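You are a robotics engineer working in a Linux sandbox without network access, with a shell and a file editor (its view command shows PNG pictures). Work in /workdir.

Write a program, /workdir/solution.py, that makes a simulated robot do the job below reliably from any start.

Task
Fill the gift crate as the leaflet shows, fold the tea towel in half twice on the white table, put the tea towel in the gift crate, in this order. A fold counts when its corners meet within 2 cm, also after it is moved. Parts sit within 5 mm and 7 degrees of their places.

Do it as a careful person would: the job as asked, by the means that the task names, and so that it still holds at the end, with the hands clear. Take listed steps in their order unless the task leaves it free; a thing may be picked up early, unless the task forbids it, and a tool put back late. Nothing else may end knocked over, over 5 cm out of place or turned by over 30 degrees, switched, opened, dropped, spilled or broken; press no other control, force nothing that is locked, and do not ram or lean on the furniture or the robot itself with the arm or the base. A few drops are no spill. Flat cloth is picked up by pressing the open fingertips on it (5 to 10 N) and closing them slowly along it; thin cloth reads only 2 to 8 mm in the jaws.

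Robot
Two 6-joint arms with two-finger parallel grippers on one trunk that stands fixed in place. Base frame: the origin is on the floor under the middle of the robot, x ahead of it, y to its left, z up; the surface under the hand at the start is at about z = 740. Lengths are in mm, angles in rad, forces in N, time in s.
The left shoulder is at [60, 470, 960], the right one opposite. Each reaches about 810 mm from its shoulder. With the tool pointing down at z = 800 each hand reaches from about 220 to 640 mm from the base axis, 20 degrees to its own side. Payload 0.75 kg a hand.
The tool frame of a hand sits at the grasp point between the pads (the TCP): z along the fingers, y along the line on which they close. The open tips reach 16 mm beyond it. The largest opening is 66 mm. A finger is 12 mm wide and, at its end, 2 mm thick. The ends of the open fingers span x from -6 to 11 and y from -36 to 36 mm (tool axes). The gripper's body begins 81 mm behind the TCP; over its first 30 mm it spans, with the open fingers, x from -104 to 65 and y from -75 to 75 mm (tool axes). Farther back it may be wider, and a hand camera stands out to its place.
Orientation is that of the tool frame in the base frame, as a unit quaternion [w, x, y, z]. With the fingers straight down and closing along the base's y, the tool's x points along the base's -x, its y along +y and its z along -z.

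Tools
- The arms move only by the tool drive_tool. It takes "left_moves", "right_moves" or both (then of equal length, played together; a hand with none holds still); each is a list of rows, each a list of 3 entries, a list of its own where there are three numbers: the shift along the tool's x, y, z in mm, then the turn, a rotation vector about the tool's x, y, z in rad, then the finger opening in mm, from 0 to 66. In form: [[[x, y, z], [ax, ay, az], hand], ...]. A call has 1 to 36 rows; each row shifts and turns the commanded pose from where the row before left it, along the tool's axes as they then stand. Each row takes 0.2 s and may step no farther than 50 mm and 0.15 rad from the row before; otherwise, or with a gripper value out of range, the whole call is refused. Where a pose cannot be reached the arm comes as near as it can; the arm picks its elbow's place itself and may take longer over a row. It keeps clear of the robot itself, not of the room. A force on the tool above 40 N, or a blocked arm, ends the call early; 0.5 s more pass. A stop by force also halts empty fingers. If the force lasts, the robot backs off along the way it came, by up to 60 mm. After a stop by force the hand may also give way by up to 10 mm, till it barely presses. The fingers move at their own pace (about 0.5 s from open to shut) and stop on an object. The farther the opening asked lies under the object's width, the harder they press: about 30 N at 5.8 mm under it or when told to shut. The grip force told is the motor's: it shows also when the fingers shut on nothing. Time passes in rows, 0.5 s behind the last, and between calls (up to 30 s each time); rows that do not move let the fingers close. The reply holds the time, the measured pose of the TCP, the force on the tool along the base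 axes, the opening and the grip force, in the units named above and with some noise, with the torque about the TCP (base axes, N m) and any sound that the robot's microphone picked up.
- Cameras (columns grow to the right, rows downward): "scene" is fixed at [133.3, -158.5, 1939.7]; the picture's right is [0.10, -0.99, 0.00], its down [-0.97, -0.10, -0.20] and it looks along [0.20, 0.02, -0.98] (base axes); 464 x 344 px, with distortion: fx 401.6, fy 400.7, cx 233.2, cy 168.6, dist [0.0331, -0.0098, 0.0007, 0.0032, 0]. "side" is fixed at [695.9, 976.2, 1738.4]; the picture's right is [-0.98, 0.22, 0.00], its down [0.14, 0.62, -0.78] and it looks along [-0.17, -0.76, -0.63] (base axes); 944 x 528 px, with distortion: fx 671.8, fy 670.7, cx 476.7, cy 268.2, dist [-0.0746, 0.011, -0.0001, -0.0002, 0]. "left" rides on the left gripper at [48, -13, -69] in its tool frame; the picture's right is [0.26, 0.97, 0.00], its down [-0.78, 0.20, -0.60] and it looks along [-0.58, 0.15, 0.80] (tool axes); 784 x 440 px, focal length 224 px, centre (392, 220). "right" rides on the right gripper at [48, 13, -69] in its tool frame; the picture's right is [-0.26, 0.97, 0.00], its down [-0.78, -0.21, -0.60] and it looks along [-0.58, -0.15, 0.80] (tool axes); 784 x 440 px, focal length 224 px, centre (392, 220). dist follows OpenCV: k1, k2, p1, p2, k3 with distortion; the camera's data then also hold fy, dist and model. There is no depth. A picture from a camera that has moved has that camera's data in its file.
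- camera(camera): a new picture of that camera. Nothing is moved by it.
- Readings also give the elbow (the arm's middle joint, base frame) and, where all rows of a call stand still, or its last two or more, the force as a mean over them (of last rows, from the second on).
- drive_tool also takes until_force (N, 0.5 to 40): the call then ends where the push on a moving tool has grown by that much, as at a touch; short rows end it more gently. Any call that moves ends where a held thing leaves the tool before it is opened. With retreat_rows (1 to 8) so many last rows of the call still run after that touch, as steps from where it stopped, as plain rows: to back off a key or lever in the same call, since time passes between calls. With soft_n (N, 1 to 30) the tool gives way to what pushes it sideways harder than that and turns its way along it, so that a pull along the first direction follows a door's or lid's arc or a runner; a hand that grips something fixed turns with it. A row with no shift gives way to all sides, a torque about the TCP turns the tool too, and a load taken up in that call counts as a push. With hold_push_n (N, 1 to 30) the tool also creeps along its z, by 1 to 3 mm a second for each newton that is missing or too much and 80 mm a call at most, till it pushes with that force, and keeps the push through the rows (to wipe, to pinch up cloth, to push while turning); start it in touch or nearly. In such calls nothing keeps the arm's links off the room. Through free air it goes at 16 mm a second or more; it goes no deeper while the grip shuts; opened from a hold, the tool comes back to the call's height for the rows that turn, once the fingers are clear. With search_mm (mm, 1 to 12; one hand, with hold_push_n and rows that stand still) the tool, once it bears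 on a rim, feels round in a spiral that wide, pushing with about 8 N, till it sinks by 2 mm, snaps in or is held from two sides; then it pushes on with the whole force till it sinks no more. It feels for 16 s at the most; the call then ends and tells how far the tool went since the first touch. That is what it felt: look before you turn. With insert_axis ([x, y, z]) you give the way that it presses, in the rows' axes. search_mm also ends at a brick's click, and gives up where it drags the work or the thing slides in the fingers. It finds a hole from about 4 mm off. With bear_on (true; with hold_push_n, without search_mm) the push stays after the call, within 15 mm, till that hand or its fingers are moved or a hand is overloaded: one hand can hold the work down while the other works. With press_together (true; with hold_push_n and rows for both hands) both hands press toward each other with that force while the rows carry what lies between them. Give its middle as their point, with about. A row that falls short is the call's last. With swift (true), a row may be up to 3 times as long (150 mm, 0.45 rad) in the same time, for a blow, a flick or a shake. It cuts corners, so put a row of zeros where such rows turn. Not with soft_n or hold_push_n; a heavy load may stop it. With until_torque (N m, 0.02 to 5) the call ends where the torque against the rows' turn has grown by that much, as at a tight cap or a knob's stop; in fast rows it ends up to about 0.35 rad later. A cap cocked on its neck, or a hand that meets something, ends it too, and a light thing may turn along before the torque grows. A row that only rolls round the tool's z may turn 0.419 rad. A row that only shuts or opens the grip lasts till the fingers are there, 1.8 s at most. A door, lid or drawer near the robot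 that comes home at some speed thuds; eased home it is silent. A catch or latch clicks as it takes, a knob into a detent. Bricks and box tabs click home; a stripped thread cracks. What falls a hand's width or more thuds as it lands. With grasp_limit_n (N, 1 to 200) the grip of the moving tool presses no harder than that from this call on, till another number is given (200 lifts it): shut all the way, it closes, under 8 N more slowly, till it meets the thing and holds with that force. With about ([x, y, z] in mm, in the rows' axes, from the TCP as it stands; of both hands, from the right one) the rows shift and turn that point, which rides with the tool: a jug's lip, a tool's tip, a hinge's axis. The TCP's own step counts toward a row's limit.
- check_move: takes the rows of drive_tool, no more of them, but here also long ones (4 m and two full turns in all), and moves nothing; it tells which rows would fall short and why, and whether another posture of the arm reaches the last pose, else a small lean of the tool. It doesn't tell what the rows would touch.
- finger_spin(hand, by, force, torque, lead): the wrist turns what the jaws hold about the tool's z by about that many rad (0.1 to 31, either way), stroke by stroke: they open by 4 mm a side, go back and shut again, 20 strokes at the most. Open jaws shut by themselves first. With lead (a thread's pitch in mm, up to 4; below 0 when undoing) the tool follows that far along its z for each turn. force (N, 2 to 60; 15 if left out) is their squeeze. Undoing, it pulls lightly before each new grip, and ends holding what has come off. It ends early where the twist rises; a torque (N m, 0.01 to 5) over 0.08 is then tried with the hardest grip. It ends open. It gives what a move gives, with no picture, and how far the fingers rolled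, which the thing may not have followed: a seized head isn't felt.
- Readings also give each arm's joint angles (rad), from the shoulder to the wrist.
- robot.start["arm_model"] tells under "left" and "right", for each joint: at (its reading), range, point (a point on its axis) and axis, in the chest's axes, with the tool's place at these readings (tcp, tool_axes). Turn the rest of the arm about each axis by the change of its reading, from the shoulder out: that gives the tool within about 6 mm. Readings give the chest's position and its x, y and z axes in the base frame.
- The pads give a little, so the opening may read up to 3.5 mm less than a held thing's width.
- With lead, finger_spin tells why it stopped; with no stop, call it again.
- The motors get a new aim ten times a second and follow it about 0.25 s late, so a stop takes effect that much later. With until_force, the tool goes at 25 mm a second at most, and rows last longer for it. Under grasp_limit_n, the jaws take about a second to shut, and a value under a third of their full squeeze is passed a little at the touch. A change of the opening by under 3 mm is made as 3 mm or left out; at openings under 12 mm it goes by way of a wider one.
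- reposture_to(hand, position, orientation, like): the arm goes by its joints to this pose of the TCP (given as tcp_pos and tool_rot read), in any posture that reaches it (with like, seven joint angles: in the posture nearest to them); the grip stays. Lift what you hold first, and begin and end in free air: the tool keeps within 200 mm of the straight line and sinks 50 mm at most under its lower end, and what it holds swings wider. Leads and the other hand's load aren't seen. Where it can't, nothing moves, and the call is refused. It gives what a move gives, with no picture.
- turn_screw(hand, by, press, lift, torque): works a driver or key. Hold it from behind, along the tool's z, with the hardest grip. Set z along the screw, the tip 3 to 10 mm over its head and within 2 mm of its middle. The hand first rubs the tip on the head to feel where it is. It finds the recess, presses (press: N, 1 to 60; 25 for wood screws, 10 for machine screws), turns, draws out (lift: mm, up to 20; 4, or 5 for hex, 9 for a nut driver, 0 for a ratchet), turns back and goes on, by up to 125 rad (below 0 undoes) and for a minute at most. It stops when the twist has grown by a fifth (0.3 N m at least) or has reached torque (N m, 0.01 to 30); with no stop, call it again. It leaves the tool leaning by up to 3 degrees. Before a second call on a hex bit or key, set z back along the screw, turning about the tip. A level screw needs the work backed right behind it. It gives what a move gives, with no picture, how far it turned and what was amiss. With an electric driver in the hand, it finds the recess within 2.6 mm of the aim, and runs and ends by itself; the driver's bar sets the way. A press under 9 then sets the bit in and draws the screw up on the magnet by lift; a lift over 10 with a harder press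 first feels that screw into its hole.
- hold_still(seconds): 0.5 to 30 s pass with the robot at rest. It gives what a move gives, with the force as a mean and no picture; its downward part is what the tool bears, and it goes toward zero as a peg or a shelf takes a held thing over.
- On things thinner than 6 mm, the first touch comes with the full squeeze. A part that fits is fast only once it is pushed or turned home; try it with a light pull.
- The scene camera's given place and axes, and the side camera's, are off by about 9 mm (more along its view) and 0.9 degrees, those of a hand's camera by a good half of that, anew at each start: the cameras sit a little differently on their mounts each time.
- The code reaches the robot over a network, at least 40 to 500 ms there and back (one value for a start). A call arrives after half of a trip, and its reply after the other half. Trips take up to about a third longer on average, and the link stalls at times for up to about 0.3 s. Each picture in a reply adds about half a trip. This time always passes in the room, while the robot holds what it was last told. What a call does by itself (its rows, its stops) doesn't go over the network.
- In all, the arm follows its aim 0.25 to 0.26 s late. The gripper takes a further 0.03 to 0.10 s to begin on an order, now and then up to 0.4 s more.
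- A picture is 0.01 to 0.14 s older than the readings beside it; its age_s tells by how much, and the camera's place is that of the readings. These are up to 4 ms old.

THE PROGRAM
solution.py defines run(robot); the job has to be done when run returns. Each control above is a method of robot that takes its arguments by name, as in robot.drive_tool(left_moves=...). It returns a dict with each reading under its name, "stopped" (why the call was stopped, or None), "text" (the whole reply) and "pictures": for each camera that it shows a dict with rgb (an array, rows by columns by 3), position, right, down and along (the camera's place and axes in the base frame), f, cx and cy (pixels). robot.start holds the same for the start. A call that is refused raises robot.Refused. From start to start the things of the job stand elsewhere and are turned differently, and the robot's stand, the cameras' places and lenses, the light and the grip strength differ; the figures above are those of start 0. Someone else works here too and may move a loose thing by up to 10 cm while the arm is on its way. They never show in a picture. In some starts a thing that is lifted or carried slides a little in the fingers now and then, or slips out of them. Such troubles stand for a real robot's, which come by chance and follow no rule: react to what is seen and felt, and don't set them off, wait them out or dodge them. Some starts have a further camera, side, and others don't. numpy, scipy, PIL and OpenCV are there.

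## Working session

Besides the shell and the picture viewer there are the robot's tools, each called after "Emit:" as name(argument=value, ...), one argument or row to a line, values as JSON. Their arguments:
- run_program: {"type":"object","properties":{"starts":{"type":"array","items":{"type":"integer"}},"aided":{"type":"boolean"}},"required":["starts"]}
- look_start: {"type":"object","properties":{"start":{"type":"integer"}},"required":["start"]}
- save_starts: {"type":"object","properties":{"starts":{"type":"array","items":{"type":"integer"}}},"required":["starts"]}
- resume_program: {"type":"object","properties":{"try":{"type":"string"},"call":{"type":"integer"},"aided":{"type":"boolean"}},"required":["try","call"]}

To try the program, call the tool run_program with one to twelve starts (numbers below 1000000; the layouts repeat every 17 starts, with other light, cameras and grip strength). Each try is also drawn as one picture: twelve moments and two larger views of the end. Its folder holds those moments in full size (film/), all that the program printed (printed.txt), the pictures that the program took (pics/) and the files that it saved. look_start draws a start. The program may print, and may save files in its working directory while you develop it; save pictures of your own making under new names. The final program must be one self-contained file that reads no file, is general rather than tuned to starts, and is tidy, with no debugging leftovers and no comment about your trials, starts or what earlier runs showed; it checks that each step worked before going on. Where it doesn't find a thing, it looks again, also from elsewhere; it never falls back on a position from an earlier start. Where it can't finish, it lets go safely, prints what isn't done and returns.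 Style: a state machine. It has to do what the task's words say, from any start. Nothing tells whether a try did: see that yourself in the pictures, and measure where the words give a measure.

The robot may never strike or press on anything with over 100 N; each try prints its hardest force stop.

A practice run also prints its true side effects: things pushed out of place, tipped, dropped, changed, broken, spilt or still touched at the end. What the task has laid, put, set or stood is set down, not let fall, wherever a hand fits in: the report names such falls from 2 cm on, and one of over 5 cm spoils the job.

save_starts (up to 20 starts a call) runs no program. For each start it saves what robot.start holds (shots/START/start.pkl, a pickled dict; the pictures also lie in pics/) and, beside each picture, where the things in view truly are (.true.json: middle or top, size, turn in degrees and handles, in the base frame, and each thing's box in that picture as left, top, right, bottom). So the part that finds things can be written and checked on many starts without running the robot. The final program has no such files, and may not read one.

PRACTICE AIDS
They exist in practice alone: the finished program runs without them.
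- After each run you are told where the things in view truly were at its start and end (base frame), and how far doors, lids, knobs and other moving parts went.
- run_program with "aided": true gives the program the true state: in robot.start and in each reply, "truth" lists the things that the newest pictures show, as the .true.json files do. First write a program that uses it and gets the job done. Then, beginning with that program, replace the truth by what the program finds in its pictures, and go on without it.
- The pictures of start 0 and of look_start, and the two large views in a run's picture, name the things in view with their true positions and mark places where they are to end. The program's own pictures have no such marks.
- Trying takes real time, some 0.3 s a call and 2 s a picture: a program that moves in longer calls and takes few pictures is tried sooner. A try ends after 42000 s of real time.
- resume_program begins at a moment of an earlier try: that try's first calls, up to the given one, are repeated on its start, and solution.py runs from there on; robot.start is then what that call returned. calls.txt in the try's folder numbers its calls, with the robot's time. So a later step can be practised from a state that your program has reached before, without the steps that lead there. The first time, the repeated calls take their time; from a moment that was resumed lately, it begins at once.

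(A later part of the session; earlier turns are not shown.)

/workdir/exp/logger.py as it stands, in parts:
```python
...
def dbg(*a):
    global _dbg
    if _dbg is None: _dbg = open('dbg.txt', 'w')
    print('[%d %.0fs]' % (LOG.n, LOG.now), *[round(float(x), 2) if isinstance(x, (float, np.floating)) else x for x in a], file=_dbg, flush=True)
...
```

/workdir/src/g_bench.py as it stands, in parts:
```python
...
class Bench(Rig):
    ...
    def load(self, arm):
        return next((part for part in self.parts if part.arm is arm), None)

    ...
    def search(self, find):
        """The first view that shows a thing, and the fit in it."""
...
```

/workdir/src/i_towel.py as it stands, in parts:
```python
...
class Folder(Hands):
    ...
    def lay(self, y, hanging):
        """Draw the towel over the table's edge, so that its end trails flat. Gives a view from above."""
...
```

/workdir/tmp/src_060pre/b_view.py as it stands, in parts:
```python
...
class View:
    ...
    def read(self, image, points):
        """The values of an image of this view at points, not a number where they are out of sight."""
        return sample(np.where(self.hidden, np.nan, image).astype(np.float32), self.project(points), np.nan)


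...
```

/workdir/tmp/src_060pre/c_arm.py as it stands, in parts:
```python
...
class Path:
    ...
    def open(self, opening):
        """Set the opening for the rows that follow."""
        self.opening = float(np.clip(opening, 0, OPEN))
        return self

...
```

```bash
cd /workdir; cat tmp/se.py | head -20; python tmp/se.py 060_start202 | cut -c1-200 | tail -22; python tmp/se.py 054_start181 | cut -c1-200 | tail -12; python - <<'E'
import pickle,numpy as np
L=pickle.load(open('tmp/lay.pkl','rb'))
for s in (1,4,5,7,11,12,13,15,16): print(s,L[s]['C'][:2,3].round(),[tuple(L[s][k+' jar'][:2,3].round().astype(int).tolist()) for k in ('red','purple','yellow','green')])
E
```

```text
"seat errors over time: prints changes"
exec(open('exp/v2.py').read())
import re
NAMES = {'red jar': 'rhubarb sauce jar', 'purple jar': 'chia jam jar', 'yellow jar': 'maple syrup jar', 'green jar': 'chutney jar', 'divider': 'crate divider', 'spoon': 'jam spoon', 'dipper': 'syrup dipper'}
P=leaflet_parts()
for run in sorted(glob.glob('runs/%s*'%sys.argv[1])):
    d=run.split('/')[-1];L=open(run+'/dbg.txt').read().split('\n')
    S=[(int(re.match(r'\[(\d+)',l)[1]),l.split('== ')[1]) for l in L if '] == ' in l];last={};out=[]
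    for n,name,kw,r,t in runlog(d):
        T={t['name']:t for t in r.get('truth') or [] if 'top' not in t}
        c=T.get('gift crate')
        if not c: continue
        C=level(at_height(c['centre'],740),c['yaw']*DEG)
        for p in P:
            t=T.get(NAMES[p.name])
            if not t: continue
            e=apply(inv(C@p.home),t['centre'])-p.model.high*UP/2
            if norm(e)>12 or abs(e[2])>1.2: last.pop(p.name,None); continue
            st=[s for k,s in S if k<n][-1]
            if st in('PLACE','CHECK_PART') and (p.name not in last or last[p.name][1]): last[p.name]=(e,True);continue
202 3.8 0.9 0.6 2.6 2.0 2.2 | 330 MAKE_ROOM red jar [-1. -0.]->[0. 2.]; 331 MAKE_ROOM green jar [-3. -1.]->[-4.  1.]; 331 MAKE_ROOM dipper [-0.  1.]->[ 0. -2.]; 332 MAKE_ROOM red jar [0. 2.]->[1. 3.];
181 1.0 3.4 3.9 3.0 4.3 2.6 1.4 | 340 MAKE_ROOM spoon [-3.  1.]->[1. 1.]; 341 MAKE_ROOM green jar [2. 2.]->[4. 2.]; 341 MAKE_ROOM spoon [1. 1.]->[-2. -1.]; 342 MAKE_ROOM green jar [4. 2.]->[6. 0.]; 34
1 [ 430. -234.] [(650, -194), (554, 75), (668, -302), (508, -42)]
4 [ 423. -270.] [(657, -268), (476, 32), (675, -358), (425, -54)]
5 [ 410. -189.] [(644, -204), (721, -287), (610, -401), (584, 21)]
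7 [ 444. -220.] [(719, -279), (432, -439), (667, -420), (631, -338)]
11 [ 416. -197.] [(614, -245), (710, -309), (606, -352), (626, 107)]
12 [ 420. -261.] [(669, -303), (493, -14), (608, -375), (667, -202)]
13 [ 393. -295.] [(538, -62), (479, 17), (713, -369), (739, -213)]
15 [ 460. -175.] [(474, -396), (582, 73), (675, -240), (740, -330)]
16 [ 399. -280.] [(678, -324), (488, -91), (634, -453), (558, 30)]
```

```bash
cd /workdir; sed -n 1,178p src/a_geom.py | grep -v '^$' | sed -n 1,22p; sed -n '/^class Solid/,$p' src/a_geom.py; grep -A40 'place dipper' runs/060_start191/dbg.txt | grep -vE ' off |route' | cut -c1-190 | head -50
```

```text
import collections
import contextlib
import copy
import enum
import functools
import itertools
import math
import re
import cv2
import numpy as np
from scipy import ndimage
from scipy.interpolate import CubicHermiteSpline
from scipy.optimize import least_squares
from scipy.spatial import ConvexHull
from scipy.spatial.transform import Rotation
cv2.setNumThreads(1)
# --------------------------------------------------------------------------
# Geometry. Poses are 4x4 matrices, lengths mm, angles rad.
# --------------------------------------------------------------------------
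DEG = math.pi / 180
EX, EY, UP = np.eye(3)
TOOL_DOWN = np.diag([-1.0, 1.0, -1.0])
class Solid:
    """Convex parts, each given by its corners."""

    def __init__(self, *parts):
        self.parts = [np.asarray(part, float) for part in parts]
        self.planes, self.ridges, self.flanks = [], [], []
        for part in self.parts:
            hull = ConvexHull(part)
            bends = [(i, j, k) for (i, k), j in np.ndenumerate(hull.neighbors)
                     if i < j and hull.equations[i, :3] @ hull.equations[j, :3] < 0.9999]
            self.planes.append(np.unique(hull.equations.round(4), axis=0))
            self.ridges.append(np.array([part[np.delete(hull.simplices[i], k)] for i, _, k in bends]))
            self.flanks.append(np.array([hull.equations[[i, j]] for i, j, _ in bends]))
        points = np.vstack(self.parts + [pieces(a, b, max(9, norm(b - a) / 30))[:, 0] for a, b in np.concatenate(self.ridges)])
        self.points = points[np.unique((points / 4).round(), axis=0, return_index=True)[1]]
        self.low, self.high = points.min(0), points.max(0)

    def silhouette(self, index, eye):
        """The edges that bound a part as seen from the eye, each with the part on its left."""
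        facing = self.flanks[index] @ np.r_[eye, 1] > 0
        edges = self.ridges[index][facing[:, 0] != facing[:, 1]]
        side = np.cross(edges[:, 0] - eye, edges[:, 1] - eye) @ (self.parts[index].mean(0) - eye)
        return np.where(side[:, None, None] < 0, edges, edges[:, ::-1])

    def distance(self, points, far):
        """How near some points come, up to `far`; below zero where they are inside."""
        points = points[((points > self.low - abs(far)) & (points < self.high + abs(far))).all(1)]
        if not len(points):
            return far
        return min(far, *((planes[:, :3] @ points.T + planes[:, 3:]).max(0).min() for planes in self.planes))


def clearance(solid, T, others, far=30.0):
    """The gap between a solid at T and other solids with their poses, up to `far`."""
    for other, place in others:
        relative = inv(place) @ T
        points = apply(relative, solid.points)
        if (points.min(0) < other.high + abs(far)).all() and (points.max(0) > other.low - abs(far)).all():
            far = solid.distance(apply(inv(relative), other.points), other.distance(points, far))
    return far
[262 369s] place dipper 0.95
[265 375s]   crate left 66 0.6 [ 0.3  1.3  0.1 -0.2  0.  -0. ]
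[266 375s]   crate right 16 0.86 [ 0.8  0.9 -0.8 -0.  -0.1 -0. ]
[266 375s]   load left dipper 17.6 17 0.95 [ 0.4 -0.1 -0.4  0.1 -0.1 -0.1] err [ 0.5 -0.5  0.4 -0.   0.2  1. ] [-0.3 -0.6  0.4]
[266 375s]   load right dipper 17.6 37 0.69 [-0.7  0.2  1.  -0.5  1.5  0.2] err [ 0.7  0.  -0.4 -0.   1.6  1. ] [ 0.2 -0.8 -0.4]
[268 377s]   crate left 60 0.64 [ 0.4  0.9 -0.2 -0.1  0.  -0. ]
[269 377s]   crate right 13 0.73 [ 0.4  0.7 -0.8  0.1 -0.2  0.1]
[269 377s]   load left dipper 17.6 15 0.7 [ 0.1  0.2  2.  -0.3  1.1  0.1] err [ 0.3  0.2 -1.8 -0.   1.4  1. ] [ 0.4 -0.5 -1.8]
[269 377s]   load right dipper 17.6 36 0.61 [-2.3 -0.1  0.6 -0.   1.9  0. ] err [ 1.2 -0.2 -1.7 -0.   3.3  1. ] [-0.2 -1.3 -1.7]
[272 381s]   sink 0 0 [-0.1 -0.3 26.2 -0.5 -0.1 -0.1] [-0.8  0.   4.6]
[273 383s]   sink 0 0 [ 2.9  0.6 24.8  0.1 -0.8  0.3] [-0.7 -0.5 13.8]
[274 384s]   sink 0 0 [ 3.1  0.4 23.6  0.1 -0.9  0.2] [-1.4  0.  13.9]
[277 388s]   sink 2.7 0 [ 3.8  0.5 22.1  0.  -0.5  0.2] [-0.5 -0.4 13.3]
[278 389s]   sink 2.7 0 [ 4.   0.8 20.6 -0.  -0.6  0.4] [-0.6 -0.2 13.8]
[281 394s]   sink 2.7 180 [ 1.  -1.8  7.9 -0.2 -0.5  0.2] [-0.6 -0.3  8.1]
[282 395s]   sink 2.7 180 [-1.2 -1.2 -3.4 -0.3  0.7  0.1] [ 0.  -0.7  3.1]
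[284 398s] == CHECK_PART
[285 398s]   crate left 60 0.63 [ 0.7  1.9 -0.5 -0.2 -0.  -0.2]
[286 398s]   crate right 30 0.82 [ 0.9  1.1 -0.7 -0.1 -0.2 -0. ]
[287 403s] verify dipper left 27 0.56 [-0.5  7.6 -7.1  1.1  0.6  0.3] true [ -7.8   6.7  -0.5 -87.    7. ]
[287 403s] verify dipper right 22 0.59 [-3.5  4.9 -3.7  2.9  0.9  0.5] true [ -7.8   6.7  -0.5 -87.    7. ]
[289 404s]   crate right 32 0.91 [ 1.1  0.5 -0.5  0.1 -0.  -0.1]
[291 407s]   crate right 49 0.61 [ 0.8  1.2 -0.2  0.1 -0.1 -0. ]
[291 407s] verify dipper right 14 0.63 [ 0.2  1.1 -1.8 -2.3 -3.  -0.1] true [ -7.8   6.7  -0.5 -87.    7. ]
[291 407s] verify dipper right 1 0.0 [ 0.2  1.1 -1.8 -2.3 -3.  -0.1] true [ -7.8   6.7  -0.5 -87.    7. ]
[291 407s] == NEXT_PART
[291 407s] == MAKE_ROOM
[293 410s]   follow [-2.7  6.8 11.2  0.3  0.  -0.3]
[293 410s] site [254.   0. 740.] 330.64 -127.96
[295 412s]   follow [-2.8  6.8 11.1  0.4 -0.  -0.3]
[295 412s] slide [   0.   -107.04    0.  ] 93.06 [422.0, -267.0, 760.0]
[297 415s]   crate right 26 0.91 [-0.5  1.7 -0.1  0.  -0.3 -0.1]
[305 437s]   follow [ 0.1  2.8  0.4 -0.3  0.5 -1.4]
[305 437s] slide [-0.31 -4.91  0.  ] 93.07 [423.0, -370.0, 760.0]
```

```bash
cd /workdir; python - <<'E'
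import re,glob
for d in sorted(glob.glob('runs/054*')+glob.glob('runs/060*')):
    L=open(d+'/dbg.txt').read().split('\n')
    for i in [k for k,l in enumerate(L) if re.search(' place (spoon|dipper)',l)]:
        j=next((k for k in range(i,len(L)) if '==' in L[k]),len(L));o=[];h0=None
        for l in L[i:j]:
            m=re.search(r'sink (\S+) (\S+) \[(.*?)\] \[(.*?)\]',l)
            if m:
                if m.group(1,2)!=h0: o.append('|');h0=m.group(1,2)
                g=m[3].split();o.append('%.0f(%.0f)'%(float(g[2]),float(m[4].split()[2])))
        s=' '.join(o)
        print(d[-3:],L[i].split()[3][0],s[:110],end='\n' if len(s)>45 else '   ;  ')
E
```

```text
170 s | 28(2) 26(1) 22(2) 20(3) 9(2) -0(2)   ;  170 d | 28(14) 28(17) 27(17) | 27(14) 27(15) | 22(3) 17(2) 3(3) -1(8)
171 s | 25(2) 20(2) 6(2) -2(2)   ;  171 d | 25(1) 24(5) 20(0) 8(1) -1(2)   ;  172 s | 27(1) 26(4) 26(5) | 26(6) 26(5) | 25(6) 25(6) | 26(7) 26(1) | 25(7) 25(9) | 26(7) 26(4) | 26(6) 25(7) | 26(8
172 d | 26(2) 25(3) 21(2) 17(2) 5(2) -1(2)   ;  173 s | 25(3) 19(3) 4(2) -2(3)   ;  173 d | 28(2) 25(3) 22(2) 20(2) 8(3) -0(4)   ;  174 s | 26(2) 21(2) 7(2) 2(16) 2(5) 2(4)   ;  174 d | 26(6) 25(15) 25(16) | 24(16) 24(16) | 23(14) 23(15) | 22(15) 21(15) | 15(2) 1(2)
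175 s | 26(3) 22(4) 18(3) 5(1) -3(1)   ;  175 d | 30(2) 28(2) 24(1) 21(1) 8(1) 0(4)   ;  177 s | 26(2) 21(2) 7(1) 0(6)   ;  177 d | 25(2) 20(2) 6(2) -2(6)   ;  178 s | 26(2) 20(2) 7(2) -1(4)   ;  178 d | 27(2) 22(2) 18(2) 5(2) -0(4)   ;  181 s | 25(2) 20(2) 6(2) 2(13) 2(3) 2(2)   ;  181 d | 26(6) 20(2) 6(3) -0(10)   ;  182 s | 29(4) 26(2) 22(3) 19(3) 7(3) 3(15) 3(8) 3(8)
182 d | 27(3) 22(2) 17(2) 4(3) -2(1)   ;  185 s | 29(5) 29(7) | 29(8) 29(8) | 25(2) 20(2) 6(2) 1(7)
185 d | 27(4) 27(11) 27(11) | 26(10) 26(9) | 26(8) 26(4) | 26(7) 26(9) | 26(7) 26(7) | 26(10) 26(9) | 26(9) 26(9) | 
185 d | 26(2) 21(1) 17(2) 4(3) 3(9) 3(7)   ;  186 s | 32(2) 29(1) 26(2) 24(2) 22(3) 20(2) | 7(2) -1(3)
186 d | 28(1) 22(1) 18(1) 5(1) -1(5)   ;  187 s | 27(3) 23(4) 20(2) 7(3) -2(2)   ;  187 d | 27(3) 22(2) 17(2) 4(2) -0(9)   ;  189 s | 28(2) 25(2) 22(2) 19(2) 5(1) -1(3)   ;  189 d | 28(0) 24(2) 22(2) 19(2) 7(2) -0(2)   ;  191 s | 27(3) 22(2) 18(2) 4(2) 3(16) 3(17)   ;  191 d | 26(5) 25(14) 24(14) | 22(13) 21(14) | 8(8) -3(3)
193 s | 30(2) 28(2) 28(4) 28(3) | 25(2) 23(3) 22(3) 20(3) | 24(11) 19(1) 9(3) 5(7) 1(1)
193 d | 30(1) 28(4) | 28(5) 28(7) | 28(4) 28(1) | 28(5) 28(4) | 28(5) 28(5) | 34(5) 35(0) | 31(2) 29(1) 28(4) 28(4) 
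194 s | 27(4) 23(2) 18(2) 4(1) -0(9)   ;  194 d | 25(2) 20(2) 6(2) -2(7)   ;  196 s | 26(2) 21(2) 7(1) -1(2)   ;  196 d | 28(2) 24(2) 20(2) 8(2) -0(3)   ;  197 s | 26(14) 26(18) 26(18) | 26(18) 26(18) | 22(3) 18(2) 4(3) -2(5)
197 d | 27(3) 23(2) 20(3) 7(3) -1(2)   ;  199 s | 29(11) 28(12) | 30(20) 30(3) | 24(2) 19(1) 5(2) 1(17) 1(12) 1(12)
199 d | 26(2) 22(2) 17(3) 4(2) -2(4)   ;  200 s | 26(3) 22(2) 17(2) 3(2) -1(6)   ;  200 d | 26(1) 22(2) 18(2) 4(2) -2(2)   ;  201 s | 26(2) 25(8) 25(7) | 26(10) 26(-0) | 23(2) 19(2) 8(2) 0(2)
201 d | 26(2) 21(3) 13(0) -1(2)   ;  202 s | 27(1) 20(3) 6(2) 4(14) 4(13)   ;  202 d | 26(1) 22(1) 18(2) 6(2) 4(10) 4(11)   ;  220 s | 26(3) 26(8) 26(6) | 27(7) 27(7) | 22(2) 17(2) 4(2) -1(4)
220 d | 26(2) 22(2) 17(2) 4(2) -1(4)   ;  
```

```bash
cd /workdir; for r in 054_start170 054_start185 060_start193 060_start197; do grep -E 'load left (dipper|spoon) [0-9.]+ [0-9] ' runs/$r/dbg.txt | head -3 | cut -c1-60; done
```

```text
[205 243s]   load left spoon 3.1 8 0.92 [ 2.1  0.7 -1.3 -0.8
[210 246s]   load left spoon 3.1 6 0.97 [ 1.2  0.4 -0.6 -0.4
[253 294s]   load left dipper 17.7 4 0.0 [0. 0. 0. 0. 0. 0.]
[299 389s]   load left dipper 17.4 4 0.0 [0. 0. 0. 0. 0. 0.]
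[369 480s]   load left dipper 17.8 4 0.0 [ 1.1  0.  -1.9  0.
[264 309s]   load left spoon 5.5 6 0.68 [ 2.4 -0.4 -5.   0. 
[269 312s]   load left spoon 5.5 5 0.27 [-0.3  0.1  0.8  0. 
[220 298s]   load left spoon 3.0 8 0.99 [ 0.3  0.  -0.1 -0. 
```

```bash
cd /workdir; wc -l src/*; cat build.sh; cat e.sh; ls runs | tail -15
```

```text
   178 src/a_geom.py
   240 src/b_view.py
   217 src/c_arm.py
   210 src/d_rig.py
   247 src/e_models.py
   220 src/f_plan.py
   276 src/g_bench.py
   500 src/h_fill.py
   837 src/i_towel.py
   108 src/j_job.py
  3033 total
#!/bin/bash
# build.sh -> final solution (drops lines marked "# DEV"); build.sh exp/a.py ... -> dev build with logger
cd /workdir
if [ $# -eq 0 ]; then cat src/*.py | grep -v '# DEV$' > solution.py; else cat src/*.py exp/dev.py "$@" exp/logger.py > solution.py; fi
python3 -c "import solution"
#!/bin/bash
cd /workdir; (echo "from ed import *"; cat) > tmp/e.py; PYTHONPATH=.:$PYTHONPATH python3 tmp/e.py
057_start178
058_start178
059_start178
060_start187
060_start189
060_start191
060_start193
060_start194
060_start196
060_start197
060_start199
060_start200
060_start201
060_start202
060_start220
```

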